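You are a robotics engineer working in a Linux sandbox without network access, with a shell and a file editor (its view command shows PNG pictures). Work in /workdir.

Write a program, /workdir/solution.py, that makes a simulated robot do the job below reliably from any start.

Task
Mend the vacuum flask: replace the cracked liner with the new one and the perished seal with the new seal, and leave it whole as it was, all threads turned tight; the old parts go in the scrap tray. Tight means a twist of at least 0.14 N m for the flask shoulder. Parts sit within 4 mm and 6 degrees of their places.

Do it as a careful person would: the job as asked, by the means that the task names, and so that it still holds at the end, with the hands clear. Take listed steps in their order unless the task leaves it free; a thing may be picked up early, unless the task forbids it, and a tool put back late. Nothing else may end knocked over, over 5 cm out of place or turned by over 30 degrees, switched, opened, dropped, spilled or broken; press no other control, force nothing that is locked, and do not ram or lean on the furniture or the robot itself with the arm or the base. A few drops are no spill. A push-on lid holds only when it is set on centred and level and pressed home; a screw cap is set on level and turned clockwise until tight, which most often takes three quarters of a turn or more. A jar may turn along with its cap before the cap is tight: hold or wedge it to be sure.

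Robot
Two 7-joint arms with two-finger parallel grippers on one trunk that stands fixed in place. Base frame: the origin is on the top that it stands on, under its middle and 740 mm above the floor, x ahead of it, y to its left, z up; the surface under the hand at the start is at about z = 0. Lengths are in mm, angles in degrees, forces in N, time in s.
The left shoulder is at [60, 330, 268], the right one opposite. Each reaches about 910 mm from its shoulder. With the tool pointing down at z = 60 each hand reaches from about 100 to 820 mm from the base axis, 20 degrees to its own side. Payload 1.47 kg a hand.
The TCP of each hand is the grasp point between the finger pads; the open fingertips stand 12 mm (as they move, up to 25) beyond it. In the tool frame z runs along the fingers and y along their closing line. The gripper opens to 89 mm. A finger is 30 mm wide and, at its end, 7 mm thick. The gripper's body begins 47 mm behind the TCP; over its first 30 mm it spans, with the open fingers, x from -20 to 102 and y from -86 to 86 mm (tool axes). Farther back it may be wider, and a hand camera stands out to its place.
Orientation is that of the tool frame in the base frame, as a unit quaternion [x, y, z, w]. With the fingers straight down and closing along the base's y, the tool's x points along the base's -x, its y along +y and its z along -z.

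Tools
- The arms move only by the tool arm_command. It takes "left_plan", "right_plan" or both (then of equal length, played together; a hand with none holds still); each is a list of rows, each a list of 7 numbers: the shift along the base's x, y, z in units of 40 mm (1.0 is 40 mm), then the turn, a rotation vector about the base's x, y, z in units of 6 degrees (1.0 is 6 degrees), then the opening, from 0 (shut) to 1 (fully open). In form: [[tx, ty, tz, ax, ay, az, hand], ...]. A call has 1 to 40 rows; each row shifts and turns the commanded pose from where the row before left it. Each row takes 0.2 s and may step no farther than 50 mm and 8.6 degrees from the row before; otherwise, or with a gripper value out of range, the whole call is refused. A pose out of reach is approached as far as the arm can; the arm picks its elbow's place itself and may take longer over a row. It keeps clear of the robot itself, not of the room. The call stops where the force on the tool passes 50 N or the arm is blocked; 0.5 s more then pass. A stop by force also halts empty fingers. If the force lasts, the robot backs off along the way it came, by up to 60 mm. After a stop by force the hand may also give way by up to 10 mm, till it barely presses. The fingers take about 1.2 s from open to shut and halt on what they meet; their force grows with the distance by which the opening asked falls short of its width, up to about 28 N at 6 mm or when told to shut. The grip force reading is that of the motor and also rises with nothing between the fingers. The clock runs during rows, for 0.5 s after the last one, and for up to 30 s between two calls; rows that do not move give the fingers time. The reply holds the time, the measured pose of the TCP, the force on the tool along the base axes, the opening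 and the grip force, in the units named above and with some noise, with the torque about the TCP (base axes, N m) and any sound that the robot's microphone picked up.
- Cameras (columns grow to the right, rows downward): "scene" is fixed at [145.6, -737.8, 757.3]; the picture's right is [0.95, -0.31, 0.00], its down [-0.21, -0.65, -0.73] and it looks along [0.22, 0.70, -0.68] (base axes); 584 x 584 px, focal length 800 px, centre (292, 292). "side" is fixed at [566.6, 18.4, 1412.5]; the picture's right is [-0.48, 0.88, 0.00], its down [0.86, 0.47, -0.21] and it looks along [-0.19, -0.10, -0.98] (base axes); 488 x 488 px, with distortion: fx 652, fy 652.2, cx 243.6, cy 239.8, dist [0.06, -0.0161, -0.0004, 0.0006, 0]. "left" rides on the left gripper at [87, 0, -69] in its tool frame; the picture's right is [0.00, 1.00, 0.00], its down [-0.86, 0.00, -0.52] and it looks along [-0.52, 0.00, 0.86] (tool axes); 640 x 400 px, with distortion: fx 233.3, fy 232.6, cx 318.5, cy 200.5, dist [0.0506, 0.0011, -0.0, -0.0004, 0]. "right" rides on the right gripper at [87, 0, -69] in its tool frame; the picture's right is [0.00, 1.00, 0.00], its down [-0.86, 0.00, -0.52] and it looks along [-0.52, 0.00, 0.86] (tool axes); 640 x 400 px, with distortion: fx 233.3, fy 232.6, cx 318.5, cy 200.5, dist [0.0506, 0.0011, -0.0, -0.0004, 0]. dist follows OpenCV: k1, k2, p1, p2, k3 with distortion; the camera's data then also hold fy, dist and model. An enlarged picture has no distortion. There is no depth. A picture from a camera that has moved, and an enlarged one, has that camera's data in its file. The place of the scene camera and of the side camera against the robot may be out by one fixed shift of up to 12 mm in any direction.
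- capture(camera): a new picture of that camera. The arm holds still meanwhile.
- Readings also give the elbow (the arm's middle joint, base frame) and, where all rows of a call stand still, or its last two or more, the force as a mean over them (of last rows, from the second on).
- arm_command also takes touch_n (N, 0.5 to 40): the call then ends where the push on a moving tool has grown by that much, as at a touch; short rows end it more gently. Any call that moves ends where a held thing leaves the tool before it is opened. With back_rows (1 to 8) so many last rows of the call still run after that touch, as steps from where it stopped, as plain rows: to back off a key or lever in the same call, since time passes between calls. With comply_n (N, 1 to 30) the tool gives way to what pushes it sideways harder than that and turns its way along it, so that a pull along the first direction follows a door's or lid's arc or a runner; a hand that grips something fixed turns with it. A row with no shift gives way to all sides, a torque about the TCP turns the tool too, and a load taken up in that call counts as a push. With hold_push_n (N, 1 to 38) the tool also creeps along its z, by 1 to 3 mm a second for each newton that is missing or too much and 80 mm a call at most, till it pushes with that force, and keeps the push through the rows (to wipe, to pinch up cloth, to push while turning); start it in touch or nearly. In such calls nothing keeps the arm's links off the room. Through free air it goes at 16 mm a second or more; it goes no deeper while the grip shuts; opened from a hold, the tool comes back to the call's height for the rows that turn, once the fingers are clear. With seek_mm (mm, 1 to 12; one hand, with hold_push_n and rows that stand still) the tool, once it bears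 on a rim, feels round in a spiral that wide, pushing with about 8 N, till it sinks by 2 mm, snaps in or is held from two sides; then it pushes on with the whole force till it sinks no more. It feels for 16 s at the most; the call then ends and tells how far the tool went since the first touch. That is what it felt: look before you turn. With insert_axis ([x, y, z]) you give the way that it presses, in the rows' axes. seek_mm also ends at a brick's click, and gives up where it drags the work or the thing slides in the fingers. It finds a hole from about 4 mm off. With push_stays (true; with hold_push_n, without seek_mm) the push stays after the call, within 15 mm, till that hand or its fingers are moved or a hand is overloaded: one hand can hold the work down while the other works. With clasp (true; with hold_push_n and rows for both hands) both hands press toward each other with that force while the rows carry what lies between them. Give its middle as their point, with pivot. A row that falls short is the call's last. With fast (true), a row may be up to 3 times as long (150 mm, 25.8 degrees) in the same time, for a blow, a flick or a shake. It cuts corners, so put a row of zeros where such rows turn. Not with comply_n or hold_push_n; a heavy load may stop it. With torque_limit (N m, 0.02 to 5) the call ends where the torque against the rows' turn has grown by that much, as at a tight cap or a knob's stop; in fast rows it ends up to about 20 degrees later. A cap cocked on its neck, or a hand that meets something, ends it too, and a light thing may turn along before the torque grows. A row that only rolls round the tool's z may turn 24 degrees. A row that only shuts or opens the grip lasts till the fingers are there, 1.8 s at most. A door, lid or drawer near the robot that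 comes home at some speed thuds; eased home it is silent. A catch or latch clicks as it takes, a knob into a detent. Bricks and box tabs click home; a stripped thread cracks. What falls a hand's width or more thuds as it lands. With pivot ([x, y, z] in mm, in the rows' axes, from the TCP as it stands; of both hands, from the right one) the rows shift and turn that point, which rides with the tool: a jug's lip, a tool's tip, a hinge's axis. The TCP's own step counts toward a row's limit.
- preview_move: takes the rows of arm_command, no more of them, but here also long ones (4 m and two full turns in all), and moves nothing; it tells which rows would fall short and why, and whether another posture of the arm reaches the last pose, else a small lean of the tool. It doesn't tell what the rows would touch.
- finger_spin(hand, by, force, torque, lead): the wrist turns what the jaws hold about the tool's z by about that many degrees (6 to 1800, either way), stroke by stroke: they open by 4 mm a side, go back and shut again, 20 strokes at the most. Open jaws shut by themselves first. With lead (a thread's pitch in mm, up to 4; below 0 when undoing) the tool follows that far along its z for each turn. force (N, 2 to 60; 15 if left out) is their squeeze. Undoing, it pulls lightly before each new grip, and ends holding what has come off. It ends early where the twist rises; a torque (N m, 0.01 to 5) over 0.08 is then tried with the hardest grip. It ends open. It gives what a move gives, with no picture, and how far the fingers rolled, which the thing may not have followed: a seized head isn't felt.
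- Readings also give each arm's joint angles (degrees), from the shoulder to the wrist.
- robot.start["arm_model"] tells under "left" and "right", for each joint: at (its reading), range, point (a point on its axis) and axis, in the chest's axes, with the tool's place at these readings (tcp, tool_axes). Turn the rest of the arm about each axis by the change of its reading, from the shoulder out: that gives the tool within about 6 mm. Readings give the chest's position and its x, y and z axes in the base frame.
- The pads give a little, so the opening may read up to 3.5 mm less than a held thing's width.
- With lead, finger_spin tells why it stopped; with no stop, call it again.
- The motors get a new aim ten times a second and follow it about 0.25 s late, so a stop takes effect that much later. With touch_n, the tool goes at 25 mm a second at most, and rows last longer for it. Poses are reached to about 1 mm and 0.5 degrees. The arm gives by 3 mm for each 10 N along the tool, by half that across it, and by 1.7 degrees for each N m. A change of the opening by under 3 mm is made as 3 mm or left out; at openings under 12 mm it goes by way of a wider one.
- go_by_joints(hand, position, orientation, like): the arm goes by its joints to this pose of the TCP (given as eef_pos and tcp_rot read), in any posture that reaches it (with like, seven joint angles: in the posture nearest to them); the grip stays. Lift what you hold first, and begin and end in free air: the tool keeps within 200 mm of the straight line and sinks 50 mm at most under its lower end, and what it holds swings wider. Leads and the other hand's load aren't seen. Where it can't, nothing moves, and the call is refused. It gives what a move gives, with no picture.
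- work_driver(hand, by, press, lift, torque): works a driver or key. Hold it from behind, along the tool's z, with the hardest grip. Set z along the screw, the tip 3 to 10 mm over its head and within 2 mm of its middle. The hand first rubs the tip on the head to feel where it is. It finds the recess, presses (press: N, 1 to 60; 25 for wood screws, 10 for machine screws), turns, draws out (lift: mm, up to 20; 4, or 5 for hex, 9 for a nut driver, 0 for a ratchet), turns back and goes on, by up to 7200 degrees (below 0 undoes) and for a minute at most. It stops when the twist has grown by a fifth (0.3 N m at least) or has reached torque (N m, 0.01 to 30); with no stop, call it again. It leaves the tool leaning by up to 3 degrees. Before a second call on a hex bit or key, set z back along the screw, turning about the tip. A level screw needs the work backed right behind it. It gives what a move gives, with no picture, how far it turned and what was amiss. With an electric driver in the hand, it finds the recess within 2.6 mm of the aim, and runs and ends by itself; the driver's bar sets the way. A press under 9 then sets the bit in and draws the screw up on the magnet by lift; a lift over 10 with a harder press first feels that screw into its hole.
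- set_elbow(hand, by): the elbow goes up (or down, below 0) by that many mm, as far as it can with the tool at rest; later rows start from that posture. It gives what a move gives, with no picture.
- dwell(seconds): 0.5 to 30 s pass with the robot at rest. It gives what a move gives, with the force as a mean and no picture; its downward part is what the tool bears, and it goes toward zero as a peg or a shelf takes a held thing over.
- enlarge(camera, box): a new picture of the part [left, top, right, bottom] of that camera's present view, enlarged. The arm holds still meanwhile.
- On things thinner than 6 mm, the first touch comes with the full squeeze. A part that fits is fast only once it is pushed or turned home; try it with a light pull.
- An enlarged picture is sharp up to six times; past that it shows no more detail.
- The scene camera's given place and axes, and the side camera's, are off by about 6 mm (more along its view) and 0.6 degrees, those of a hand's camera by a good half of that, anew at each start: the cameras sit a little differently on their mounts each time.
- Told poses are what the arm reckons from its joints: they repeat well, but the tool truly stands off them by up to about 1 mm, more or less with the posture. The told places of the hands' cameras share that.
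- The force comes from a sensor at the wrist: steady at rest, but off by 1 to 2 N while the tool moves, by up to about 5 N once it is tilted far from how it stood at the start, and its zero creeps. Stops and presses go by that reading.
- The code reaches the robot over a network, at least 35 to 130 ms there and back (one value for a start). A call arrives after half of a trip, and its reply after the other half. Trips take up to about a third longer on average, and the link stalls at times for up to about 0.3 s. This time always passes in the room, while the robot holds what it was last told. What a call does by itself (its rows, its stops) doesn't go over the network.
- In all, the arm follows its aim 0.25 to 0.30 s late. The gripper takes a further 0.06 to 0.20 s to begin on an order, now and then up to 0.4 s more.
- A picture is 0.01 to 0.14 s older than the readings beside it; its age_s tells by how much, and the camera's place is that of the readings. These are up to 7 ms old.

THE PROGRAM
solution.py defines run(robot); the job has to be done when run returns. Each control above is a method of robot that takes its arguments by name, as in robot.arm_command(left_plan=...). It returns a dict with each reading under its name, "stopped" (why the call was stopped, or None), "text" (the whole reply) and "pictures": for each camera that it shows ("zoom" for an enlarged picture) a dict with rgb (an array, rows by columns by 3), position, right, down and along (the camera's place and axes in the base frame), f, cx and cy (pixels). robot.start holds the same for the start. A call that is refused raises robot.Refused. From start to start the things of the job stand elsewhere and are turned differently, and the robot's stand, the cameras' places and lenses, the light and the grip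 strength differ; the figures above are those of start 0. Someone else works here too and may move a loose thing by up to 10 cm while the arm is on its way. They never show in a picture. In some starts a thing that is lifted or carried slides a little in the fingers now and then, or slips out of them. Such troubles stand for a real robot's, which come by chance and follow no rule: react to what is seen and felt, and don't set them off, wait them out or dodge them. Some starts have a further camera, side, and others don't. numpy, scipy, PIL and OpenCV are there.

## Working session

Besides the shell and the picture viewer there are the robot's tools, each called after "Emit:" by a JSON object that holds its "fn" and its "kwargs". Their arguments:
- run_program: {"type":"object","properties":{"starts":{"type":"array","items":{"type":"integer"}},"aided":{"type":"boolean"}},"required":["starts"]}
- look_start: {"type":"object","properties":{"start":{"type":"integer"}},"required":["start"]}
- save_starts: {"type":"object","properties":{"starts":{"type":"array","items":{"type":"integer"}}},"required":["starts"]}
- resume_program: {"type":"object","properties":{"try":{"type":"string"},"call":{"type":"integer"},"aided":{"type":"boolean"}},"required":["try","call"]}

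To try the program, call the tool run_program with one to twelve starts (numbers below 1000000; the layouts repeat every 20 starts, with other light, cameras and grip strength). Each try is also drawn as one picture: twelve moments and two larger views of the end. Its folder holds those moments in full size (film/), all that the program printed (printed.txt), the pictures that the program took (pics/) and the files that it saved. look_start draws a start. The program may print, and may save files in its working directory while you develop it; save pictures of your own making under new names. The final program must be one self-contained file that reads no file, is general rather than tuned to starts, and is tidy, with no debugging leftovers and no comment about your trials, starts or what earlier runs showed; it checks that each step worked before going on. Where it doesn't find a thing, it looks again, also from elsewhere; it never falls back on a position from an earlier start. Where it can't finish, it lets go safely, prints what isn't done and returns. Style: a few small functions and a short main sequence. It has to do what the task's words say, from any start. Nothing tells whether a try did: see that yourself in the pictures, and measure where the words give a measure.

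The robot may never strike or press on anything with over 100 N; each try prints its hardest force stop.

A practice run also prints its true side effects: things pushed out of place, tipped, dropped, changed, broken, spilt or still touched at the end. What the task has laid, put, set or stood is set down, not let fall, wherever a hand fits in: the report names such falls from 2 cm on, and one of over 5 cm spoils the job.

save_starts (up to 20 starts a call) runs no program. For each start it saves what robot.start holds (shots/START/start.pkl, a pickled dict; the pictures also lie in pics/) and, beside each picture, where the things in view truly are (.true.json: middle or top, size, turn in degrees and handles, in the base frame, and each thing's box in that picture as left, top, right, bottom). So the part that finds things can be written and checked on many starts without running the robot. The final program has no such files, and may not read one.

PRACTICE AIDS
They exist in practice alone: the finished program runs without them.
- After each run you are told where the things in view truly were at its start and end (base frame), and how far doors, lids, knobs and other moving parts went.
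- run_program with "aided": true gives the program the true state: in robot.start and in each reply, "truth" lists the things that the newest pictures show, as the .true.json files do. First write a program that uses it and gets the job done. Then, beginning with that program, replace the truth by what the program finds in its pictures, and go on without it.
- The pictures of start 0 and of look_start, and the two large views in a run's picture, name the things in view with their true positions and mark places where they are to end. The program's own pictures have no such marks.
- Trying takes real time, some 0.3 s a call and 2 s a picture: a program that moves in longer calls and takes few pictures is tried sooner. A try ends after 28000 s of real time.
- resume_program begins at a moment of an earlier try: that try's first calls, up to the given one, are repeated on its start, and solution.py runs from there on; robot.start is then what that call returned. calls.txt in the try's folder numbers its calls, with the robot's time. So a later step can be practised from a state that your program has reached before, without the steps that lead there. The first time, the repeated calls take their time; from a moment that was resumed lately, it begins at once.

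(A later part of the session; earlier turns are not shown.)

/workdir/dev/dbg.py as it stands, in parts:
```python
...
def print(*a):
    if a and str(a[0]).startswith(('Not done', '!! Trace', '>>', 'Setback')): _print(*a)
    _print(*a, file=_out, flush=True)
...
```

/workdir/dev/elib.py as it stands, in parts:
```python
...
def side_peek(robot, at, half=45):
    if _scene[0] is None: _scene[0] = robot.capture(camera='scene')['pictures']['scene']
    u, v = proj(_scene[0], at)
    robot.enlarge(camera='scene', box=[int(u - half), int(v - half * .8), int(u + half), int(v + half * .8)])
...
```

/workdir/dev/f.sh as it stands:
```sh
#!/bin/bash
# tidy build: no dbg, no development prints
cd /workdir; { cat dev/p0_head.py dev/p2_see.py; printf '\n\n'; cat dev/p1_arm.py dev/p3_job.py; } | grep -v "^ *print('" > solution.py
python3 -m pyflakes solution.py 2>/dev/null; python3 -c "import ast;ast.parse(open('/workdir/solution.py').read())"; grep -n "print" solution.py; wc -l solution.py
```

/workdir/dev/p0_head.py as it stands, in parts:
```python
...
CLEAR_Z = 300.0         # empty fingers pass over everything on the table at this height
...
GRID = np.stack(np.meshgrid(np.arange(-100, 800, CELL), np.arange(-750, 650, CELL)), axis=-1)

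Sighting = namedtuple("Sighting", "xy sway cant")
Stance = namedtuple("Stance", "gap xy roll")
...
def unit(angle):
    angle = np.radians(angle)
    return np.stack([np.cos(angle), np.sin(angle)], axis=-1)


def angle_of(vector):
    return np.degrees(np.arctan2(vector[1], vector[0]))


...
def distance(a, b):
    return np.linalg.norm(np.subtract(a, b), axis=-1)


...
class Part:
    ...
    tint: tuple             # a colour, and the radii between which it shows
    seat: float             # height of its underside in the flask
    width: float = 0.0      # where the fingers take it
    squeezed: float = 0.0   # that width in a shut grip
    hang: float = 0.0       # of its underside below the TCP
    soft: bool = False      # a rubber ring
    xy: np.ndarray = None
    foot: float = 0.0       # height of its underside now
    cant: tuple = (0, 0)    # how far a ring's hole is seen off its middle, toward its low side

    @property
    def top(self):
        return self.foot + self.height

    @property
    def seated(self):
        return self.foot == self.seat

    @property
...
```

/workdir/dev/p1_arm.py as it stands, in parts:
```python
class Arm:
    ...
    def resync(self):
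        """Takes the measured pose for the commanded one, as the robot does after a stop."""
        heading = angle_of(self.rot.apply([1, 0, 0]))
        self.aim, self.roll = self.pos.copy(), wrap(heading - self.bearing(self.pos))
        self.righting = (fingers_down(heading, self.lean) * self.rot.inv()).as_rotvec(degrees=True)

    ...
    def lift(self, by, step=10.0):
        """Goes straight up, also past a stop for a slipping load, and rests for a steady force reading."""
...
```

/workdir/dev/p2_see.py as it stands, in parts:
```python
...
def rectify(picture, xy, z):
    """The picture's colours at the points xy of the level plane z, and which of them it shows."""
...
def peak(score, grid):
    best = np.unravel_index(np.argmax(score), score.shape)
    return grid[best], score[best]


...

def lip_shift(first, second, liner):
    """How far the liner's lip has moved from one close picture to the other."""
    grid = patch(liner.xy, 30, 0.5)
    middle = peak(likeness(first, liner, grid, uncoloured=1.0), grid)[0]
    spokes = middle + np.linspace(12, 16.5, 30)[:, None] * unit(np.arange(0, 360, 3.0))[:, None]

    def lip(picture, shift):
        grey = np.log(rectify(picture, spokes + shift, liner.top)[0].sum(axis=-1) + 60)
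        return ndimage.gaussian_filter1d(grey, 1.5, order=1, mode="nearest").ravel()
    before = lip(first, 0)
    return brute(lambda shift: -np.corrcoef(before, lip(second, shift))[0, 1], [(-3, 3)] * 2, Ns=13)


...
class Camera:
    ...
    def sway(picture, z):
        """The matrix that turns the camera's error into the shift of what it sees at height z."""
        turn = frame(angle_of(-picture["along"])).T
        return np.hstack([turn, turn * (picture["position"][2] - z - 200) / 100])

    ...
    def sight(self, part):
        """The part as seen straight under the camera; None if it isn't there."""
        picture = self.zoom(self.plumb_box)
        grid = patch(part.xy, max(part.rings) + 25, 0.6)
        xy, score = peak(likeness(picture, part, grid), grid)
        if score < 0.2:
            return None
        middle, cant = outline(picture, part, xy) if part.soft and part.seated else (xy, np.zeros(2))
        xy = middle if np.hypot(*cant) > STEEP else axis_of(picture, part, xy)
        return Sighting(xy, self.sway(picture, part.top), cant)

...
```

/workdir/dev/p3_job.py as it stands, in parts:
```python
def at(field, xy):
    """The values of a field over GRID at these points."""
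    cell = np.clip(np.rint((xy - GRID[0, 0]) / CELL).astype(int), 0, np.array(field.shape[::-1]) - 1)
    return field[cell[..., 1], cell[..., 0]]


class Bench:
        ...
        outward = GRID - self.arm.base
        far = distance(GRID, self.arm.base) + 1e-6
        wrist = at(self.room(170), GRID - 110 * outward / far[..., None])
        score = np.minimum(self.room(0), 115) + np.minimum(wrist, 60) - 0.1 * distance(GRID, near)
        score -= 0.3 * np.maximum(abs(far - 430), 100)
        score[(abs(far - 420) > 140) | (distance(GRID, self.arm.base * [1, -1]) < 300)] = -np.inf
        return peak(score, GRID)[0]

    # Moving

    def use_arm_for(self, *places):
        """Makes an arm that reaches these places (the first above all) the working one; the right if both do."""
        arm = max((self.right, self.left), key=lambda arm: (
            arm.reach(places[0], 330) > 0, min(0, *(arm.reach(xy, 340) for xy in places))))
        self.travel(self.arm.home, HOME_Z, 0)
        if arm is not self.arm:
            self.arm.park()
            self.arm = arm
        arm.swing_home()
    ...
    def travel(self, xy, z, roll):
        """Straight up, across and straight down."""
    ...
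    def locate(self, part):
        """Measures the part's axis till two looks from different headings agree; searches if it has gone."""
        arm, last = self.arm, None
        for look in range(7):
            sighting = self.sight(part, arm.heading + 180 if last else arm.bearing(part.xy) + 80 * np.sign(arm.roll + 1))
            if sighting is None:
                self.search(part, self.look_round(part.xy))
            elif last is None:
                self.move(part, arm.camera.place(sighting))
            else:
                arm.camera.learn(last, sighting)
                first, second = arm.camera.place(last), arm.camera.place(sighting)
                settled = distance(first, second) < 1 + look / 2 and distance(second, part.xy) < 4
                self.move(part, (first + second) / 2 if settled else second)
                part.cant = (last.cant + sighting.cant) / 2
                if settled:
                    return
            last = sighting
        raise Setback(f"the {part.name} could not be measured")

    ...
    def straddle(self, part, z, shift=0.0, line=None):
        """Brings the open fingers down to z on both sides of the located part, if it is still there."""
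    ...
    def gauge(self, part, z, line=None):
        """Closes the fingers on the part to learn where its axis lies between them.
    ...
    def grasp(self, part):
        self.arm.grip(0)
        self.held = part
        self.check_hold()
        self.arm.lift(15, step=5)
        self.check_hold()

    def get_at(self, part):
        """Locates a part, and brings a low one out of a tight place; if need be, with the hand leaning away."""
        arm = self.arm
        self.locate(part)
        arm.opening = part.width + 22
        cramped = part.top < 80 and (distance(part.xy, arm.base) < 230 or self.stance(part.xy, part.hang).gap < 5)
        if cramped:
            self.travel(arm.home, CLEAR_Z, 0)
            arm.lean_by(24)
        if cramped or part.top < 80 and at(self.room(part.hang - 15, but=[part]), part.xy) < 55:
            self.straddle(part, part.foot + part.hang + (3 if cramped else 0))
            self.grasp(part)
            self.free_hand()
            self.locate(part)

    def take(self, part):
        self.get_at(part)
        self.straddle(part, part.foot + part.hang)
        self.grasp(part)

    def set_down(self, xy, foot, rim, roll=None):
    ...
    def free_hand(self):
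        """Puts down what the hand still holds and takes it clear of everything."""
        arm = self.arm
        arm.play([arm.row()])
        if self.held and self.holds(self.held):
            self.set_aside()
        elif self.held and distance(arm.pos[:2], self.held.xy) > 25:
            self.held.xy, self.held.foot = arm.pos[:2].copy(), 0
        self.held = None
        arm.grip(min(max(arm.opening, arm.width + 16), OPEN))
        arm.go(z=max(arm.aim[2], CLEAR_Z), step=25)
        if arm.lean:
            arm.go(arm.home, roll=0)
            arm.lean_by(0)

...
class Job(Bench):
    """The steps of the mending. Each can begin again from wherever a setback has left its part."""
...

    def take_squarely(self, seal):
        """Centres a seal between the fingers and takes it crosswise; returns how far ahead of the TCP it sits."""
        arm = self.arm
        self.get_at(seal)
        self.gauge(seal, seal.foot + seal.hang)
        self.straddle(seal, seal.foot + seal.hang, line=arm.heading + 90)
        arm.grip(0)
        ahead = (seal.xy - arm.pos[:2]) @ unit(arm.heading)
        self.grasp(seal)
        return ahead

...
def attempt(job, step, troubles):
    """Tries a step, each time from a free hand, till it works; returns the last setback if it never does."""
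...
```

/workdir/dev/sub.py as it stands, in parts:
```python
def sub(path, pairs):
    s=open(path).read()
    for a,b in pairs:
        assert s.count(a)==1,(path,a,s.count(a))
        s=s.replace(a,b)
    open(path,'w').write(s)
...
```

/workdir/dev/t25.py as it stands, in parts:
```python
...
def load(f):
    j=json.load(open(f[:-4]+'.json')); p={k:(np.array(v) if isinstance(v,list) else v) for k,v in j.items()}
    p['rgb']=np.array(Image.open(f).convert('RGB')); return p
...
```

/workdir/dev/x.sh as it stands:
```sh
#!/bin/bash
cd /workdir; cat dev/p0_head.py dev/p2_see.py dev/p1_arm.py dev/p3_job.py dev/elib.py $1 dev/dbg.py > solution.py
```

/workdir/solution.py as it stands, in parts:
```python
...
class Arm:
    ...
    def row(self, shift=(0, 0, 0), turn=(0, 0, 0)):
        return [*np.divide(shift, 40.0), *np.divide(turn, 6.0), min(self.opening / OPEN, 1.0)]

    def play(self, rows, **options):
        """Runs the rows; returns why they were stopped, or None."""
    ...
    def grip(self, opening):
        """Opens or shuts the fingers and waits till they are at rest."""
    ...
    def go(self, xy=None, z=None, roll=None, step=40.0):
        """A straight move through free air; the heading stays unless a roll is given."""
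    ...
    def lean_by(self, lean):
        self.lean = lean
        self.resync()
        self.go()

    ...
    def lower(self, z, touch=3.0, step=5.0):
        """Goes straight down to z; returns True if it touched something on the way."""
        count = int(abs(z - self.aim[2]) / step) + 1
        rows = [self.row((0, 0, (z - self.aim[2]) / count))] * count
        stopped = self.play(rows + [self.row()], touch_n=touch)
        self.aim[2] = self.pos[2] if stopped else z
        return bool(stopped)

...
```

```bash
cd /workdir && cp dev/p3_job.py dev/p3_v2.py && cp dev/p2_see.py dev/p2_v2.py && cp dev/p0_head.py dev/p0_v2.py && cat dev/elib.py dev/sub.py dev/l.sh && python3 - <<'E'
import pickle,glob
d=pickle.load(open(sorted(glob.glob('shots/*/start.pkl'))[0],'rb'))
print(d['arm_model']['right']['range'], d['arm_model']['right']['at'])
print(d['arm_model']['right']['point'], d['arm_model']['right']['tcp'])
E
```

```text
def proj(p, X):
    r = np.array(X, float) - p['position']; d = r @ p['along']
    return p['cx'] + p['f'] * (r @ p['right']) / d, p['cy'] + p['f'] * (r @ p['down']) / d
_scene = [None]
def side_peek(robot, at, half=45):
    if _scene[0] is None: _scene[0] = robot.capture(camera='scene')['pictures']['scene']
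    u, v = proj(_scene[0], at)
    robot.enlarge(camera='scene', box=[int(u - half), int(v - half * .8), int(u + half), int(v + half * .8)])
def zoom_under(robot, arm, depth, half=56):
    """enlarged picture of the tool axis at this depth under the TCP"""
    d = np.array([-87, 0, 69 + depth]); v = 200.5 + 232.6 * (d @ [-.8554, 0, -.5179]) / (d @ [-.5179, 0, .8554])
    return arm.camera.balanced(robot.enlarge(camera=arm.side, box=[319 - half, int(v - half * .8), 319 + half, int(v + half * .8)])['pictures']['zoom'])
def tr(robot, arm, name):
    robot.enlarge(camera=arm.side, box=[246, 215, 390, 340]); t = robot.T.get(name)
    return f"{t['centre']} t{t['tilt']}"
def st(arm): return f"z{arm.pos[2]:.0f} w{arm.width} g{arm.squeeze} F{arm.push:.1f}"
def job_from_truth(robot, side):
    job = Job(robot); job.arm = getattr(job, side); arm = job.arm; arm.opening = arm.width
    for c in ('scene', side): robot.capture(camera=c)
    for p in job.parts:
        t = robot.T.get(p.name)
        if t: p.xy = _true(p); p.foot = t['foot_top_z'][0]
    if 'cork stopper' in robot.T: job.shoulder.foot = robot.T['cork stopper']['foot_top_z'][1] - 113
    if robot.tray: job.tray = np.array(robot.tray[:2], float)
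    return job
def sub(path, pairs):
    s=open(path).read()
    for a,b in pairs:
        assert s.count(a)==1,(path,a,s.count(a))
        s=s.replace(a,b)
    open(path,'w').write(s)
def between(path,a,b,new):
    s=open(path).read(); i=s.index(a); j=s.index(b,i) if b else len(s)
    open(path,'w').write(s[:i]+new+s[j:])
#!/bin/bash
# l.sh RUN PATTERN before after : compact log lines round the first match
grep -m1 -B$3 -A$4 "$2" runs/$1/log.txt | grep -v "PEAK\|SIGHT\|NOTE" | sed -E "s/ M=\[[^]]*\]//; s/\{'touch_n': ([0-9.]*)\}/t\1/; s/stopped in row [0-9]+ \([a-z]+ hand\): //; s/; the commanded.*//; s/F=\[[^,]*, [^,]*, ([^]]*)\]/F\1/; s/^ +//; s/, /,/g; s/^([0-9]+) +[0-9.]+ /\1 /" | cut -c1-${W:-135}
[[-175.0, 175.0], [-116.0, 118.0], [-175.0, 175.0], [-3.0, 181.0], [-175.0, 175.0], [-95.0, 178.0], [-175.0, 175.0]] [61.36, -46.38, -21.58, 116.33, -16.22, 107.35, -138.73]
[[60.0, -330.0, 0.0], [60.0, -330.0, 0.0], [-41.7, -516.2, 202.2], [-8.6, -495.9, 237.5], [235.2, -311.5, 410.4], [235.2, -311.5, 410.4], [292.4, -261.6, 313.4]] [292.3, -261.7, 163.6]
```

```bash
cd /workdir && python3 - <<'E'
import sys; sys.path.insert(0,'dev')
from sub import *
sub('dev/p0_head.py',[
('Sighting = namedtuple("Sighting", "xy sway cant")','Sighting = namedtuple("Sighting", "xy sway cant upturned")'),
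('''    cant: tuple = (0, 0)    # how far a ring's hole is seen off its middle, toward its low side
''','''    cant: tuple = (0, 0)    # how far a ring's hole is seen off its middle, toward its low side
    upturned: bool = False
'''),
])
sub('dev/p2_see.py',[
('''def lip_shift(first''','''def shows_underside(picture, seal, xy):
    """A seal that lies upside down shows its flange as a dark band inside its wall."""
    circles = xy + np.multiply.outer([16.5, 20.0], unit(np.arange(0, 360, 4.0)))
    flange, wall = np.median(rectify(picture, circles, seal.top)[0][..., 0], axis=1)
    print('   UNDERSIDE', round(flange / wall, 2))
    return flange < 0.85 * wall


def lip_shift(first'''),
('''        return Sighting(xy, self.sway(picture, part.top), cant)''',
'''        upturned = part.soft and not part.seated and shows_underside(picture, part, xy)
        return Sighting(xy, self.sway(picture, part.top), cant, upturned)'''),
])
sub('dev/p3_job.py',[
('''                part.cant = (last.cant + sighting.cant) / 2
''','''                part.cant, part.upturned = (last.cant + sighting.cant) / 2, last.upturned and sighting.upturned
'''),
('''    # Moving

''','''    def leaning_spot(self):
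        """A place and a roll at which the hand has room to lie nearly flat, with its wrist to one side."""
        arm, room, found = self.arm, self.room(0), []
        bearing, out = angle_of((GRID - arm.base).T).T, distance(GRID, arm.base)
        for roll in (-90, -70, -50, 50, 70, 90):
            gaps = [at(room, GRID + ahead * unit(bearing + roll)) for ahead in (40, -30, -100, -170, -240)]
            found.append((*peak(np.minimum(np.min(gaps, axis=0), 130) - np.maximum(abs(out - 450), 60), GRID), roll))
        xy, score, roll = max(found, key=lambda spot: spot[1])
        print('   LEANING', xy, score, roll)
        return xy, roll

    # Moving

'''),
('''        if cramped:
            self.travel(arm.home, CLEAR_Z, 0)
            arm.lean_by(24)
        if cramped or part.top < 80 and at(self.room(part.hang - 15, but=[part]), part.xy) < 55:
            self.straddle(part, part.foot + part.hang + (3 if cramped else 0))
            self.grasp(part)
            self.free_hand()
            self.locate(part)
''','''        if cramped or part.top < 80 and at(self.room(part.hang - 15, but=[part]), part.xy) < 55:
            self.pick(part, leaning=cramped)
            self.free_hand()
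            self.locate(part)
'''),
('''    def get_at(self, part):
''','''    def pick(self, part, leaning=False):
        if leaning:
            self.travel(self.arm.home, CLEAR_Z, 0)
            self.arm.lean_by(24)
        self.straddle(part, part.foot + part.hang + (3 if leaning else 0))
        self.grasp(part)

    def get_at(self, part):
'''),
('''        self.get_at(part)
        self.straddle(part, part.foot + part.hang)
        self.grasp(part)
''','''        self.get_at(part)
        self.pick(part)
'''),
('''        arm.play([arm.row()])
        if self.held and''','''        arm.play([arm.row()])
        if arm.lean < 0:
            arm.go(z=max(arm.aim[2], 150), step=25)
            arm.lean_by(0)
        if self.held and'''),
('''    def take_squarely(self, seal):
''','''    def turn_over(self, seal):
        """Stands an upturned seal on its edge by leaning the hand from one side to the other, and tips it over."""
        arm = self.arm
        self.pick(seal, leaning=True)
        xy, roll = self.leaning_spot()
        self.travel(xy, 150, roll)
        arm.lean_by(-64)
        arm.lower(25, 1.5)
        self.let_go(0)
        arm.go(z=80)
        arm.grip(14)
        arm.go(xy + 35 * unit(arm.heading))
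        arm.lower(52)
        arm.go(xy - 30 * unit(arm.heading), step=5)
        self.free_hand()

    def take_squarely(self, seal):
'''),
('''        self.get_at(seal)
        self.gauge(seal''','''        self.get_at(seal)
        while seal.upturned:
            self.turn_over(seal)
            self.get_at(seal)
        self.gauge(seal'''),
])
E
cat > dev/e23.py <<'E'


def run(robot):
    job, troubles = Job(robot), (Setback, robot.Refused)
    for step in [job.find_the_parts, job.take_the_cover_off]:
        if attempt(job, step, troubles): return print('Not done', step.__name__)
    seal = job.new_seal; out = []
    _lg = job.let_go; _fh = job.free_hand
    def let_go(foot):
        if job.arm.lean < 0: side_peek(robot, job.arm.pos, 110)
        _lg(foot)
        if job.arm.lean < 0: side_peek(robot, job.arm.pos, 110)
    job.let_go = let_go
    def flip():
        job.use_arm_for(seal.xy, job.body.xy); job.get_at(seal)
        job.turn_over(seal); job.locate(seal)
        out.append(f"{int(seal.upturned)}/{robot.T['new seal']['tilt']}")
    for _ in range(4):
        print('STEP trial')
        if attempt(job, flip, troubles): break
    print('>>', job.arm.side, *out)
    job.free_hand()
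E
dev/x.sh dev/e23.py; python3 -m pyflakes solution.py
```

```text
python3.13: No module named pyflakes
```

Emit:
{"fn": "run_program", "kwargs": {"starts": [1,3,6,9], "aided": true}}

```text
start 1: the program ran to its end; ended at 706 s after 305 calls; force stops 0; side effects: none; picture: runs/073_start1/film.png
truly, at the start (base frame, mm): flask body middle [233.0, -90.0, 68.0], turned -86.0 degrees; new liner middle [427.0, -298.0, 96.0], turned -123.0 degrees; new seal middle [451.0, -11.0, 6.0], turned 118.0 degrees; flask cover middle [231.0, -65.0, 207.0], turned -86.0 degrees; flask shoulder middle [231.0, -65.0, 166.0], turned -86.0 degrees; scrap tray top [383.0, 250.0, 4.0], turned 90.0 degrees; liner carton middle [427.0, -298.0, 25.0], turned -123.0 degrees
truly, at the end (base frame, mm): flask body middle [232.0, -90.0, 68.0], turned -86.0 degrees; new liner middle [427.0, -298.0, 96.0], turned -123.0 degrees; new seal middle [433.0, 17.0, 6.0], turned 15.0 degrees; pouring ring middle [231.0, -65.0, 211.0], turned -86.0 degrees; cork stopper middle [231.0, -65.0, 207.0], turned -86.0 degrees; flask cover middle [505.0, -141.0, 36.0], turned -86.0 degrees; flask shoulder middle [231.0, -65.0, 166.0], turned -86.0 degrees; scrap tray top [383.0, 250.0, 4.0], turned 90.0 degrees; scrap tray middle [383.0, 250.0, 18.0], turned -90.0 degrees; flask leaflet middle [642.0, 250.0, 133.0], turned -98.0 degrees; liner carton middle [427.0, -298.0, 25.0], turned -123.0 degrees
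Setback: 728 is not a number from 0 to 584.
Setback: 728 is not a number from 0 to 584.
Setback: 728 is not a number from 0 to 584.
Setback: 728 is not a number from 0 to 584.
Setback: the fingers met something at the new seal.
Setback: 728 is not a number from 0 to 584.
Setback: 728 is not a number from 0 to 584.
Setback: 728 is not a number from 0 to 584.
>> right

start 3: the program ran to its end; ended at 739 s after 343 calls; force stops 0; side effects: none; picture: runs/073_start3/film.png
truly, at the start (base frame, mm): flask body middle [324.0, -156.0, 68.0], turned -90.0 degrees; new liner middle [389.0, -311.0, 96.0], turned -119.0 degrees; new seal middle [534.0, -229.0, 6.0], turned 177.0 degrees; flask cover middle [324.0, -131.0, 207.0], turned -90.0 degrees; flask shoulder middle [324.0, -131.0, 166.0], turned -90.0 degrees; scrap tray top [383.0, 150.0, 4.0], turned 90.0 degrees; liner carton middle [389.0, -311.0, 25.0], turned -119.0 degrees; flask leaflet middle [630.0, 102.0, 133.0], turned -94.0 degrees; scrap tray middle [383.0, 150.0, 18.0], turned -90.0 degrees
truly, at the end (base frame, mm): flask body middle [324.0, -156.0, 68.0], turned -90.0 degrees; new liner middle [389.0, -311.0, 96.0], turned -119.0 degrees; new seal middle [572.0, -237.0, 6.0], turned -82.0 degrees; pouring ring middle [324.0, -131.0, 211.0], turned -90.0 degrees; cork stopper middle [324.0, -131.0, 207.0], turned -90.0 degrees; flask cover middle [155.0, -6.0, 36.0], turned -110.0 degrees; flask shoulder middle [324.0, -131.0, 166.0], turned -90.0 degrees; scrap tray top [383.0, 150.0, 4.0], turned 90.0 degrees; liner carton middle [389.0, -311.0, 25.0], turned -119.0 degrees; flask leaflet middle [630.0, 102.0, 133.0], turned -94.0 degrees; spares carton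 middle [683.0, -580.0, 60.0], turned -86.0 degrees
Setback: 747 is not a number from 0 to 584.
Setback: 747 is not a number from 0 to 584.
Setback: 747 is not a number from 0 to 584.
Setback: 747 is not a number from 0 to 584.
Setback: 747 is not a number from 0 to 584.
Setback: the new seal is not in the hand.
Setback: 747 is not a number from 0 to 584.
Setback: 746 is not a number from 0 to 584.
>> right

start 6: the program ran to its end; ended at 376 s after 186 calls; force stops 0; side effects: none; picture: runs/073_start6/film.png
truly, at the start (base frame, mm): flask body middle [232.0, 93.0, 68.0], turned -106.0 degrees; new liner middle [332.0, -186.0, 96.0], turned -92.0 degrees; new seal middle [325.0, -58.0, 6.0], turned 18.0 degrees; flask cover middle [239.0, 117.0, 207.0], turned -106.0 degrees; flask shoulder middle [239.0, 117.0, 166.0], turned -106.0 degrees; scrap tray top [333.0, 350.0, 4.0], turned 90.0 degrees
truly, at the end (base frame, mm): flask body middle [232.0, 93.0, 68.0], turned -106.0 degrees; new liner middle [332.0, -186.0, 96.0], turned -92.0 degrees; new seal middle [500.0, -185.0, 6.0], turned -162.0 degrees; pouring ring middle [239.0, 117.0, 211.0], turned -106.0 degrees; cork stopper middle [239.0, 117.0, 207.0], turned -106.0 degrees; flask cover middle [440.0, 21.0, 36.0], turned -76.0 degrees; flask shoulder middle [239.0, 117.0, 166.0], turned -106.0 degrees; scrap tray top [333.0, 350.0, 4.0], turned 90.0 degrees; liner carton middle [332.0, -186.0, 25.0], turned -92.0 degrees; spares carton middle [633.0, -380.0, 60.0], turned -86.0 degrees
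>> right 0/0 0/0 0/0 1/180

start 9: the program ran to its end; ended at 623 s after 280 calls; force stops 0; side effects: none; picture: runs/073_start9/film.png
truly, at the start (base frame, mm): flask body middle [431.0, 71.0, 68.0], turned -90.0 degrees; new liner middle [518.0, -179.0, 96.0], turned -114.0 degrees; new seal middle [406.0, -49.0, 6.0], turned 46.0 degrees; flask cover middle [431.0, 96.0, 207.0], turned -90.0 degrees; flask shoulder middle [431.0, 96.0, 166.0], turned -90.0 degrees; scrap tray top [383.0, 350.0, 4.0], turned 90.0 degrees; liner carton middle [518.0, -179.0, 25.0], turned -114.0 degrees
truly, at the end (base frame, mm): flask body middle [431.0, 71.0, 68.0], turned -90.0 degrees; new liner middle [518.0, -179.0, 96.0], turned -114.0 degrees; new seal middle [360.0, -109.0, 6.0], turned -104.0 degrees; pouring ring middle [431.0, 96.0, 211.0], turned -90.0 degrees; cork stopper middle [431.0, 96.0, 207.0], turned -90.0 degrees; flask cover middle [224.0, 77.0, 36.0], turned -90.0 degrees; flask shoulder middle [431.0, 96.0, 166.0], turned -90.0 degrees; scrap tray top [383.0, 350.0, 4.0], turned 90.0 degrees; liner carton middle [518.0, -179.0, 25.0], turned -114.0 degrees; flask leaflet middle [632.0, 182.0, 133.0], turned -90.0 degrees
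Setback: 692 is not a number from 0 to 584.
Setback: 728 is not a number from 0 to 584.
Setback: 707 is not a number from 0 to 584.
Setback: 696 is not a number from 0 to 584.
Setback: 729 is not a number from 0 to 584.
Setback: the new seal has been moved.
Setback: 730 is not a number from 0 to 584.
Setback: 716 is not a number from 0 to 584.
>> right
```

```bash
cd /workdir; cmp solution.py dev/final_v2.py; W=170 dev/l.sh 073_start6 LEANING 3 40; ls runs/073_start6/pics | grep zoom | head -40
```

```text
solution.py dev/final_v2.py differ: byte 2084, line 38
44 r 9 t3.0 p=[327.1,-59.0,28.1] h=160 F0.2 w=66.4 g=0.0 j=[52,7,-1,149,-58,27,-56]
45 r 3  p=[327.4,-58.9,29.2] h=160 F1.74 w=20.4 g=27.9 j=[52,7,-1,149,-57,27,-56]
46 r 7  p=[327.0,-59.1,43.3] h=160 F-0.24 w=20.4 g=27.7 j=[52,4,0,150,-54,29,-60]
LEANING [ 500. -185.] 45.1189802081432 50
47 r 12  p=[326.8,-59.1,300.7] h=160 F0.0 w=20.4 g=27.9 j=[60,-25,-1,133,-26,69,-92]
48 r 12  p=[500.2,-185.1,300.2] h=68 F0.6 w=20.4 g=27.5 j=[37,12,-12,91,-14,96,-42]
49 r 7  p=[499.9,-184.6,151.0] h=68 F0.7 w=20.4 g=27.3 j=[39,17,-14,108,-13,73,-38]
50 r 17  p=[499.7,-184.7,150.5] h=68 F-0.04 w=20.4 g=27.8 j=[22,4,-26,143,90,60,-142]
51 r 27 t1.5 p=[499.9,-184.9,26.1] h=68 F-0.4 w=20.4 g=27.6 j=[20,29,-24,138,104,70,-160]
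52 r capture :
T new seal [509.0,-163.0,28.0] yaw -24.0 tilt 88 [-4.0,59.0]
T pouring ring [239.0,117.0,211.0] yaw -106.0 tilt 0 [201.0,221.0]
T cork stopper [239.0,117.0,207.0] yaw -106.0 tilt 0 [178.0,236.0]
53 r enlarge :
54 r 3  p=[500.0,-184.8,26.0] h=68 F-0.36 w=59.6 g=0.0 j=[20,29,-24,138,104,70,-160]
55 r 3  p=[499.6,-185.1,57.5] h=68 F-0.5 w=59.6 g=0.0 j=[21,22,-25,140,101,68,-156]
56 r enlarge :
T new seal [516.0,-145.0,6.0] yaw -65.0 tilt 0 [0.0,12.0]
57 r 2  p=[499.6,-184.7,80.6] h=68 F-0.3 w=59.6 g=0.1 j=[22,18,-26,141,99,66,-153]
58 r 3  p=[499.7,-184.7,80.5] h=68 F-0.28 w=14.0 g=0.1 j=[22,18,-26,141,99,66,-153]
59 r 2  p=[513.2,-152.5,80.5] h=68 F-0.1 w=14.0 g=0.1 j=[24,19,-23,138,103,63,-152]
60 r 7 t3.0 p=[513.7,-152.2,51.8] h=68 F-0.1 w=14.0 g=0.0 j=[23,25,-22,137,106,65,-156]
61 r 15  p=[489.1,-212.4,52.2] h=68 F-0.3 w=14.0 g=0.1 j=[17,23,-26,140,98,70,-158]
62 r 1  p=[489.1,-212.3,52.1] h=68 F-0.22 w=14.0 g=0.1 j=[17,23,-26,140,98,70,-158]
63 r 5  p=[489.1,-212.6,149.6] h=68 F-0.7 w=14.0 g=0.1 j=[19,3,-28,144,86,63,-143]
64 r 13  p=[489.6,-213.0,149.5] h=68 F0.31 w=14.0 g=0.0 j=[25,1,-10,130,0,49,-53]
65 r 3  p=[489.4,-213.0,150.3] h=68 F0.38 w=30.0 g=0.1 j=[25,1,-10,130,0,49,-53]
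66 r 8  p=[489.3,-212.9,299.8] h=68 F0.2 w=30.0 g=0.0 j=[25,-7,-9,113,-1,74,-52]
67 r 5  p=[518.0,-273.1,299.9] h=100 F0.2 w=30.0 g=0.0 j=[22,-4,-14,109,-1,74,-92]
68 r enlarge locate:new seal
UNDERSIDE 1.0
69 r 23  p=[498.3,-56.3,299.2] h=-80 F0.3 w=30.0 g=0.1 j=[32,7,0,96,0,76,112]
70 r enlarge locate:new seal
T flask leaflet [598.0,313.0,133.0] yaw -98.0 tilt 0 [0.0,265.0]
UNDERSIDE 1.0
LOCATED new seal [516.03,-144.91] err [0.  0.1] cam [-2.16,-2.37,0.1,-0.28]
STEP trial
71 r 14  p=[339.4,-199.6,430.1] h=24 F-0.1 w=30.0 g=0.0 j=[39,-30,-9,110,-4,98,6]
72 r go_by_joints  p=[339.6,-199.9,430.1] h=25 F0.5 w=30.0 g=0.0 j=[25,-29,0,110,0,98,0]
73 r 10  p=[534.5,-232.6,299.4] h=100 F0.4 w=30.0 g=0.0 j=[29,1,-18,104,1,75,-89]
018_zoom.json
018_zoom.png
020_zoom.json
020_zoom.png
040_zoom.json
040_zoom.png
045_zoom.json
045_zoom.png
048_zoom.json
048_zoom.png
070_zoom.json
070_zoom.png
073_zoom.json
073_zoom.png
088_zoom.json
088_zoom.png
091_zoom.json
091_zoom.png
095_zoom.json
095_zoom.png
098_zoom.json
098_zoom.png
116_zoom.json
116_zoom.png
119_zoom.json
119_zoom.png
133_zoom.json
133_zoom.png
136_zoom.json
136_zoom.png
140_zoom.json
140_zoom.png
143_zoom.json
143_zoom.png
159_zoom.json
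159_zoom.png
162_zoom.json
162_zoom.png
175_zoom.json
175_zoom.png
```

```bash
cd /workdir && grep -h "LEANING\|T new seal\|UNDERSIDE" runs/073_start6/log.txt | cut -c1-120; grep "enlarge" runs/073_start6/log.txt | grep -v locate
```

```text
      T new seal [325.0, -58.0, 6.0] yaw 18.0 tilt 0 [0.0, 12.0]
   UNDERSIDE 1.0
   SIGHT new seal [324.67, -57.86] [0.0, 0.0]
   UNDERSIDE 0.99
   SIGHT new seal [324.03, -58.62] [0.0, 0.0]
   LEANING [ 500. -185.] 45.1189802081432 50
      T new seal [509.0, -163.0, 28.0] yaw -24.0 tilt 88 [-4.0, 59.0]
      T new seal [516.0, -145.0, 6.0] yaw -65.0 tilt 0 [0.0, 12.0]
   UNDERSIDE 1.0
   SIGHT new seal [516.05, -144.71] [0.0, 0.0]
   UNDERSIDE 1.0
   SIGHT new seal [516.01, -145.1] [0.0, 0.0]
   UNDERSIDE 1.0
   SIGHT new seal [515.95, -145.21] [0.0, 0.0]
   UNDERSIDE 1.0
   SIGHT new seal [515.79, -144.89] [0.0, 0.0]
   LEANING [ 500. -185.] 45.1189802081432 50
      T new seal [509.0, -164.0, 27.0] yaw -22.0 tilt 88 [3.0, 52.0]
      T new seal [516.0, -143.0, 6.0] yaw -6.0 tilt 0 [0.0, 12.0]
   UNDERSIDE 1.0
   SIGHT new seal [516.02, -143.44] [0.0, 0.0]
   UNDERSIDE 1.0
   SIGHT new seal [515.83, -143.58] [0.0, 0.0]
   UNDERSIDE 1.0
   SIGHT new seal [515.62, -143.2] [0.0, 0.0]
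   UNDERSIDE 1.0
   SIGHT new seal [515.8, -143.49] [0.0, 0.0]
   LEANING [ 500. -185.] 45.1189802081432 50
      T new seal [509.0, -163.0, 28.0] yaw -18.0 tilt 88 [-1.0, 57.0]
      T new seal [514.0, -142.0, 6.0] yaw 54.0 tilt 0 [0.0, 12.0]
   UNDERSIDE 1.0
   SIGHT new seal [513.86, -142.04] [0.0, 0.0]
   UNDERSIDE 1.0
   SIGHT new seal [513.79, -142.32] [0.0, 0.0]
   UNDERSIDE 1.0
   SIGHT new seal [513.45, -142.52] [0.0, 0.0]
   UNDERSIDE 1.0
   SIGHT new seal [513.57, -142.18] [0.0, 0.0]
   LEANING [ 500. -185.] 45.1189802081432 50
      T new seal [509.0, -163.0, 26.0] yaw 156.0 tilt 88 [-5.0, 57.0]
      T new seal [511.0, -163.0, 21.0] yaw 153.0 tilt 90 [-10.0, 52.0]
      T new seal [500.0, -185.0, 6.0] yaw -162.0 tilt 180 [0.0, 12.0]
   UNDERSIDE 0.65
   SIGHT new seal [499.22, -185.58] [0.0, 0.0]
   UNDERSIDE 0.63
   SIGHT new seal [499.13, -185.44] [0.0, 0.0]
  31 r enlarge confirm:flask cover
  53 r enlarge :
  56 r enlarge :
  91 r enlarge :
  94 r enlarge :
 128 r enlarge :
 131 r enlarge :
 166 r enlarge :
 169 r enlarge :
```

```bash
cd /workdir && cat > dev/e23.py <<'E'


def run(robot):
    job, troubles = Job(robot), (Setback, robot.Refused)
    for step in [job.find_the_parts, job.take_the_cover_off]:
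        if attempt(job, step, troubles): return print('Not done', step.__name__)
    seal = job.new_seal; out = []
    def turn_over(kind):
        arm = job.arm
        job.pick(seal, leaning=True)
        xy, roll = job.leaning_spot()
        job.travel(xy, 150, roll)
        arm.lean_by({'B': -74, 'C': -68, 'D': -68}[kind])
        touched = arm.lower(12, 1.5, step=3); z = arm.pos[2]
        fwd = unit(arm.heading)
        if kind == 'C':
            arm.go(z=arm.aim[2] + 1); arm.grip(40); arm.go(xy - 14 * fwd, step=2)
        if kind == 'D':
            arm.go(z=arm.aim[2] + 1); arm.grip(43); arm.go(xy - 14 * fwd, step=2)
        job.let_go(0)
        job.free_hand()
        return f"{kind}{z:.0f}"
    def flip():
        job.use_arm_for(seal.xy, job.body.xy); job.get_at(seal); was = seal.upturned
        k = turn_over(kind)
        robot.capture(camera=job.arm.side)
        out.append(f"{k}:{180 * was}>{robot.T['new seal']['tilt']}")
    for kind in 'BBCCDDBC':
        print('STEP trial')
        if attempt(job, flip, troubles): break
    print('>>', job.arm.side, *out)
    job.free_hand()
E
dev/x.sh dev/e23.py
```

```text
(no output)
```

Emit:
{"fn": "run_program", "kwargs": {"starts": [1,3,6,9], "aided": true}}

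```text
start 1: the program ran to its end; ended at 345 s after 189 calls; force stops 0; side effects: none; picture: runs/074_start1/film.png
truly, at the start (base frame, mm): flask body middle [233.0, -90.0, 68.0], turned -86.0 degrees; new liner middle [427.0, -298.0, 96.0], turned -123.0 degrees; new seal middle [451.0, -11.0, 6.0], turned 118.0 degrees; flask cover middle [231.0, -65.0, 207.0], turned -86.0 degrees; flask shoulder middle [231.0, -65.0, 166.0], turned -86.0 degrees; scrap tray top [383.0, 250.0, 4.0], turned 90.0 degrees; liner carton middle [427.0, -298.0, 25.0], turned -123.0 degrees
truly, at the end (base frame, mm): flask body middle [232.0, -90.0, 68.0], turned -86.0 degrees; new liner middle [427.0, -298.0, 96.0], turned -123.0 degrees; new seal middle [505.0, -497.0, 21.0], turned 160.0 degrees; pouring ring middle [231.0, -65.0, 211.0], turned -86.0 degrees; cork stopper middle [231.0, -65.0, 207.0], turned -86.0 degrees; flask cover middle [505.0, -139.0, 36.0], turned -86.0 degrees; flask shoulder middle [231.0, -65.0, 166.0], turned -86.0 degrees; scrap tray top [383.0, 250.0, 4.0], turned 90.0 degrees; spares carton middle [683.0, -480.0, 60.0], turned -86.0 degrees
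Setback: the new seal was not found.
Setback: the new seal was not found.
Setback: the new seal was not found.
Setback: the new seal was not found.
Setback: the new seal was not found.
Setback: the new seal was not found.
Setback: the new seal was not found.
Setback: the new seal was not found.
>> right B30:0>90

start 3: the program ran to its end; ended at 571 s after 314 calls; force stops 0; side effects: none; picture: runs/074_start3/film.png
truly, at the start (base frame, mm): flask body middle [324.0, -156.0, 68.0], turned -90.0 degrees; new liner middle [389.0, -311.0, 96.0], turned -119.0 degrees; new seal middle [534.0, -229.0, 6.0], turned 177.0 degrees; flask cover middle [324.0, -131.0, 207.0], turned -90.0 degrees; flask shoulder middle [324.0, -131.0, 166.0], turned -90.0 degrees; scrap tray top [383.0, 150.0, 4.0], turned 90.0 degrees; liner carton middle [389.0, -311.0, 25.0], turned -119.0 degrees; flask leaflet middle [630.0, 102.0, 133.0], turned -94.0 degrees; scrap tray middle [383.0, 150.0, 18.0], turned -90.0 degrees
truly, at the end (base frame, mm): flask body middle [324.0, -156.0, 68.0], turned -90.0 degrees; new liner middle [389.0, -311.0, 96.0], turned -119.0 degrees; new seal middle [70.0, -753.0, 6.0], turned -5.0 degrees; pouring ring middle [324.0, -131.0, 211.0], turned -90.0 degrees; cork stopper middle [324.0, -131.0, 207.0], turned -90.0 degrees; flask cover middle [155.0, -5.0, 36.0], turned -110.0 degrees; flask shoulder middle [324.0, -131.0, 166.0], turned -90.0 degrees; scrap tray top [383.0, 150.0, 4.0], turned 90.0 degrees
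Setback: the new seal was not found.
Setback: the new seal was not found.
Setback: the new seal was not found.
Setback: the new seal was not found.
Setback: the new seal was not found.
Setback: the new seal was not found.
Setback: the new seal was not found.
Setback: the new seal was not found.
>> right B30:0>180 B31:180>180 C23:180>180

start 6: the program ran to its end; ended at 689 s after 346 calls; force stops 0; side effects: none; picture: runs/074_start6/film.png
truly, at the start (base frame, mm): flask body middle [232.0, 93.0, 68.0], turned -106.0 degrees; new liner middle [332.0, -186.0, 96.0], turned -92.0 degrees; new seal middle [325.0, -58.0, 6.0], turned 18.0 degrees; flask cover middle [239.0, 117.0, 207.0], turned -106.0 degrees; flask shoulder middle [239.0, 117.0, 166.0], turned -106.0 degrees; scrap tray top [333.0, 350.0, 4.0], turned 90.0 degrees
truly, at the end (base frame, mm): flask body middle [232.0, 93.0, 68.0], turned -106.0 degrees; new liner middle [332.0, -186.0, 96.0], turned -92.0 degrees; new seal middle [536.0, -161.0, 21.0], turned -105.0 degrees; pouring ring middle [239.0, 117.0, 211.0], turned -106.0 degrees; cork stopper middle [239.0, 117.0, 207.0], turned -106.0 degrees; flask cover middle [435.0, 21.0, 36.0], turned -76.0 degrees; flask shoulder middle [239.0, 117.0, 166.0], turned -106.0 degrees; scrap tray top [333.0, 350.0, 4.0], turned 90.0 degrees; spares carton middle [633.0, -380.0, 60.0], turned -86.0 degrees
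Setback: the new seal was not found.
Setback: the new seal was not found.
Setback: the new seal was not found.
Setback: the new seal was not found.
Setback: the new seal was not found.
Setback: the new seal was not found.
Setback: the new seal was not found.
Setback: the new seal was not found.
>> right B30:0>0 B30:0>180 C23:180>180 C23:180>180 D23:180>180 D23:180>180 B30:180>90

start 9: the program ran to its end; ended at 691 s after 330 calls; force stops 0; side effects: none; picture: runs/074_start9/film.png
truly, at the start (base frame, mm): flask body middle [431.0, 71.0, 68.0], turned -90.0 degrees; new liner middle [518.0, -179.0, 96.0], turned -114.0 degrees; new seal middle [406.0, -49.0, 6.0], turned 46.0 degrees; flask cover middle [431.0, 96.0, 207.0], turned -90.0 degrees; flask shoulder middle [431.0, 96.0, 166.0], turned -90.0 degrees; scrap tray top [383.0, 350.0, 4.0], turned 90.0 degrees; liner carton middle [518.0, -179.0, 25.0], turned -114.0 degrees
truly, at the end (base frame, mm): flask body middle [431.0, 71.0, 68.0], turned -90.0 degrees; new liner middle [518.0, -179.0, 96.0], turned -114.0 degrees; new seal middle [467.0, -423.0, 6.0], turned -44.0 degrees; flask cover middle [225.0, 77.0, 36.0], turned -91.0 degrees; flask shoulder middle [431.0, 96.0, 166.0], turned -90.0 degrees; scrap tray top [383.0, 350.0, 4.0], turned 90.0 degrees; spares carton middle [683.0, -380.0, 60.0], turned -86.0 degrees; liner carton middle [518.0, -179.0, 25.0], turned -114.0 degrees
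Setback: the new seal has been moved.
>> right B30:0>180 B30:180>180 C23:180>180 C111:180>180 D23:180>180 D23:180>180 B30:180>180 C23:180>180
```

```bash
cd /workdir && cat > dev/e23.py <<'E'


def run(robot):
    job, troubles = Job(robot), (Setback, robot.Refused)
    for step in [job.find_the_parts, job.take_the_cover_off]:
        if attempt(job, step, troubles): return print('Not done', step.__name__)
    seal = job.new_seal; out = []
    def tilt():
        robot.capture(camera=job.arm.side); return robot.T['new seal']['tilt']
    def turn_over(lean, pre):
        arm = job.arm
        job.pick(seal, leaning=True)
        xy, roll = job.leaning_spot()
        job.travel(xy, 150, roll)
        arm.lean_by(lean)
        arm.go(z=70)
        touched = arm.lower(12, 1.5, step=2); z = arm.pos[2]
        fwd = unit(arm.heading); t0 = tilt()
        arm.lower(z - 8, pre, step=1); f0 = arm.push
        s = arm.play([arm.row((*(-2 * fwd), 0))] * 14 + [arm.row()] * 3); arm.resync(); t1 = tilt(); f1 = arm.push
        arm.lift(25)
        arm.lean_by(-60)
        arm.lower(12, 1.5, step=2); t2 = tilt(); z2 = arm.pos[2]
        job.let_go(0)
        job.free_hand()
        return f"[{lean},{pre}] z{z:.0f} F{f0:.0f}/{f1:.0f} {t0},{t1},{t2} z{z2:.0f}" + ('!' if s else '')
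    def flip():
        job.use_arm_for(seal.xy, job.body.xy); job.get_at(seal); was = seal.upturned
        k = turn_over(*kind)
        out.append(f"{k} {180 * was}>{tilt()};")
    for kind in [(-45, 6), (-45, 6), (-45, 12), (-45, 12)]:
        print('STEP trial')
        try: flip()
        except troubles as e: out.append(str(e)); break
    print('>>', job.arm.side, *out)
    job.free_hand()
E
dev/x.sh dev/e23.py
```

```text
(no output)
```

Emit:
{"fn": "run_program", "kwargs": {"starts": [1,6,9], "aided": true}}

```text
start 1: the program ran to its end; ended at 186 s after 93 calls; force stops 0; side effects: none; picture: runs/075_start1/film.png
truly, at the start (base frame, mm): flask body middle [233.0, -90.0, 68.0], turned -86.0 degrees; new liner middle [427.0, -298.0, 96.0], turned -123.0 degrees; new seal middle [451.0, -11.0, 6.0], turned 118.0 degrees; flask cover middle [231.0, -65.0, 207.0], turned -86.0 degrees; flask shoulder middle [231.0, -65.0, 166.0], turned -86.0 degrees; scrap tray top [383.0, 250.0, 4.0], turned 90.0 degrees; liner carton middle [427.0, -298.0, 25.0], turned -123.0 degrees
truly, at the end (base frame, mm): flask body middle [233.0, -90.0, 68.0], turned -86.0 degrees; new liner middle [427.0, -298.0, 96.0], turned -123.0 degrees; new seal middle [474.0, -512.0, 21.0], turned 154.0 degrees; pouring ring middle [231.0, -65.0, 211.0], turned -86.0 degrees; cork stopper middle [231.0, -65.0, 207.0], turned -86.0 degrees; flask cover middle [505.0, -140.0, 36.0], turned -86.0 degrees; flask shoulder middle [231.0, -65.0, 166.0], turned -86.0 degrees; scrap tray top [383.0, 250.0, 4.0], turned 90.0 degrees; spares carton middle [683.0, -480.0, 60.0], turned -86.0 degrees
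>> right [-45,6] z30 F1/-0 69,69,85 z26 0>90; the new seal was not found

start 6: the program ran to its end; ended at 351 s after 179 calls; force stops 0; side effects: none; picture: runs/075_start6/film.png
truly, at the start (base frame, mm): flask body middle [232.0, 93.0, 68.0], turned -106.0 degrees; new liner middle [332.0, -186.0, 96.0], turned -92.0 degrees; new seal middle [325.0, -58.0, 6.0], turned 18.0 degrees; flask cover middle [239.0, 117.0, 207.0], turned -106.0 degrees; flask shoulder middle [239.0, 117.0, 166.0], turned -106.0 degrees; scrap tray top [333.0, 350.0, 4.0], turned 90.0 degrees
truly, at the end (base frame, mm): flask body middle [232.0, 93.0, 68.0], turned -106.0 degrees; new liner middle [332.0, -186.0, 96.0], turned -92.0 degrees; new seal middle [507.0, -188.0, 6.0], turned 21.0 degrees; pouring ring middle [239.0, 117.0, 211.0], turned -106.0 degrees; cork stopper middle [239.0, 117.0, 207.0], turned -106.0 degrees; flask cover middle [436.0, 21.0, 36.0], turned -76.0 degrees; flask shoulder middle [239.0, 117.0, 166.0], turned -106.0 degrees; scrap tray top [333.0, 350.0, 4.0], turned 90.0 degrees; spares carton middle [633.0, -380.0, 60.0], turned -86.0 degrees; liner carton middle [332.0, -186.0, 25.0], turned -92.0 degrees
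>> right [-45,6] z29 F0/-0 69,69,84 z25 0>0; [-45,6] z28 F0/-0 69,69,84 z25 0>0; [-45,12] z28 F0/-0 69,69,83 z26 0>0; [-45,12] z28 F1/-0 69,69,84 z26 0>0;

start 9: the program ran to its end; ended at 382 s after 193 calls; force stops 0; side effects: none; picture: runs/075_start9/film.png
truly, at the start (base frame, mm): flask body middle [431.0, 71.0, 68.0], turned -90.0 degrees; new liner middle [518.0, -179.0, 96.0], turned -114.0 degrees; new seal middle [406.0, -49.0, 6.0], turned 46.0 degrees; flask cover middle [431.0, 96.0, 207.0], turned -90.0 degrees; flask shoulder middle [431.0, 96.0, 166.0], turned -90.0 degrees; scrap tray top [383.0, 350.0, 4.0], turned 90.0 degrees; liner carton middle [518.0, -179.0, 25.0], turned -114.0 degrees
truly, at the end (base frame, mm): flask body middle [431.0, 71.0, 68.0], turned -90.0 degrees; new liner middle [518.0, -179.0, 96.0], turned -114.0 degrees; new seal middle [455.0, -402.0, 6.0], turned -46.0 degrees; flask cover middle [225.0, 77.0, 36.0], turned -90.0 degrees; flask shoulder middle [431.0, 96.0, 166.0], turned -90.0 degrees; scrap tray top [383.0, 350.0, 4.0], turned 90.0 degrees; spares carton middle [683.0, -380.0, 60.0], turned -86.0 degrees; liner carton middle [518.0, -179.0, 25.0], turned -114.0 degrees
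>> right [-45,6] z28 F2/1 68,68,84 z26 0>0; [-45,6] z30 F2/1 68,67,82 z26 0>180; [-45,12] z29 F2/2 111,111,96 z26 180>180; [-45,12] z29 F3/2 112,113,98 z26 180>180;
```

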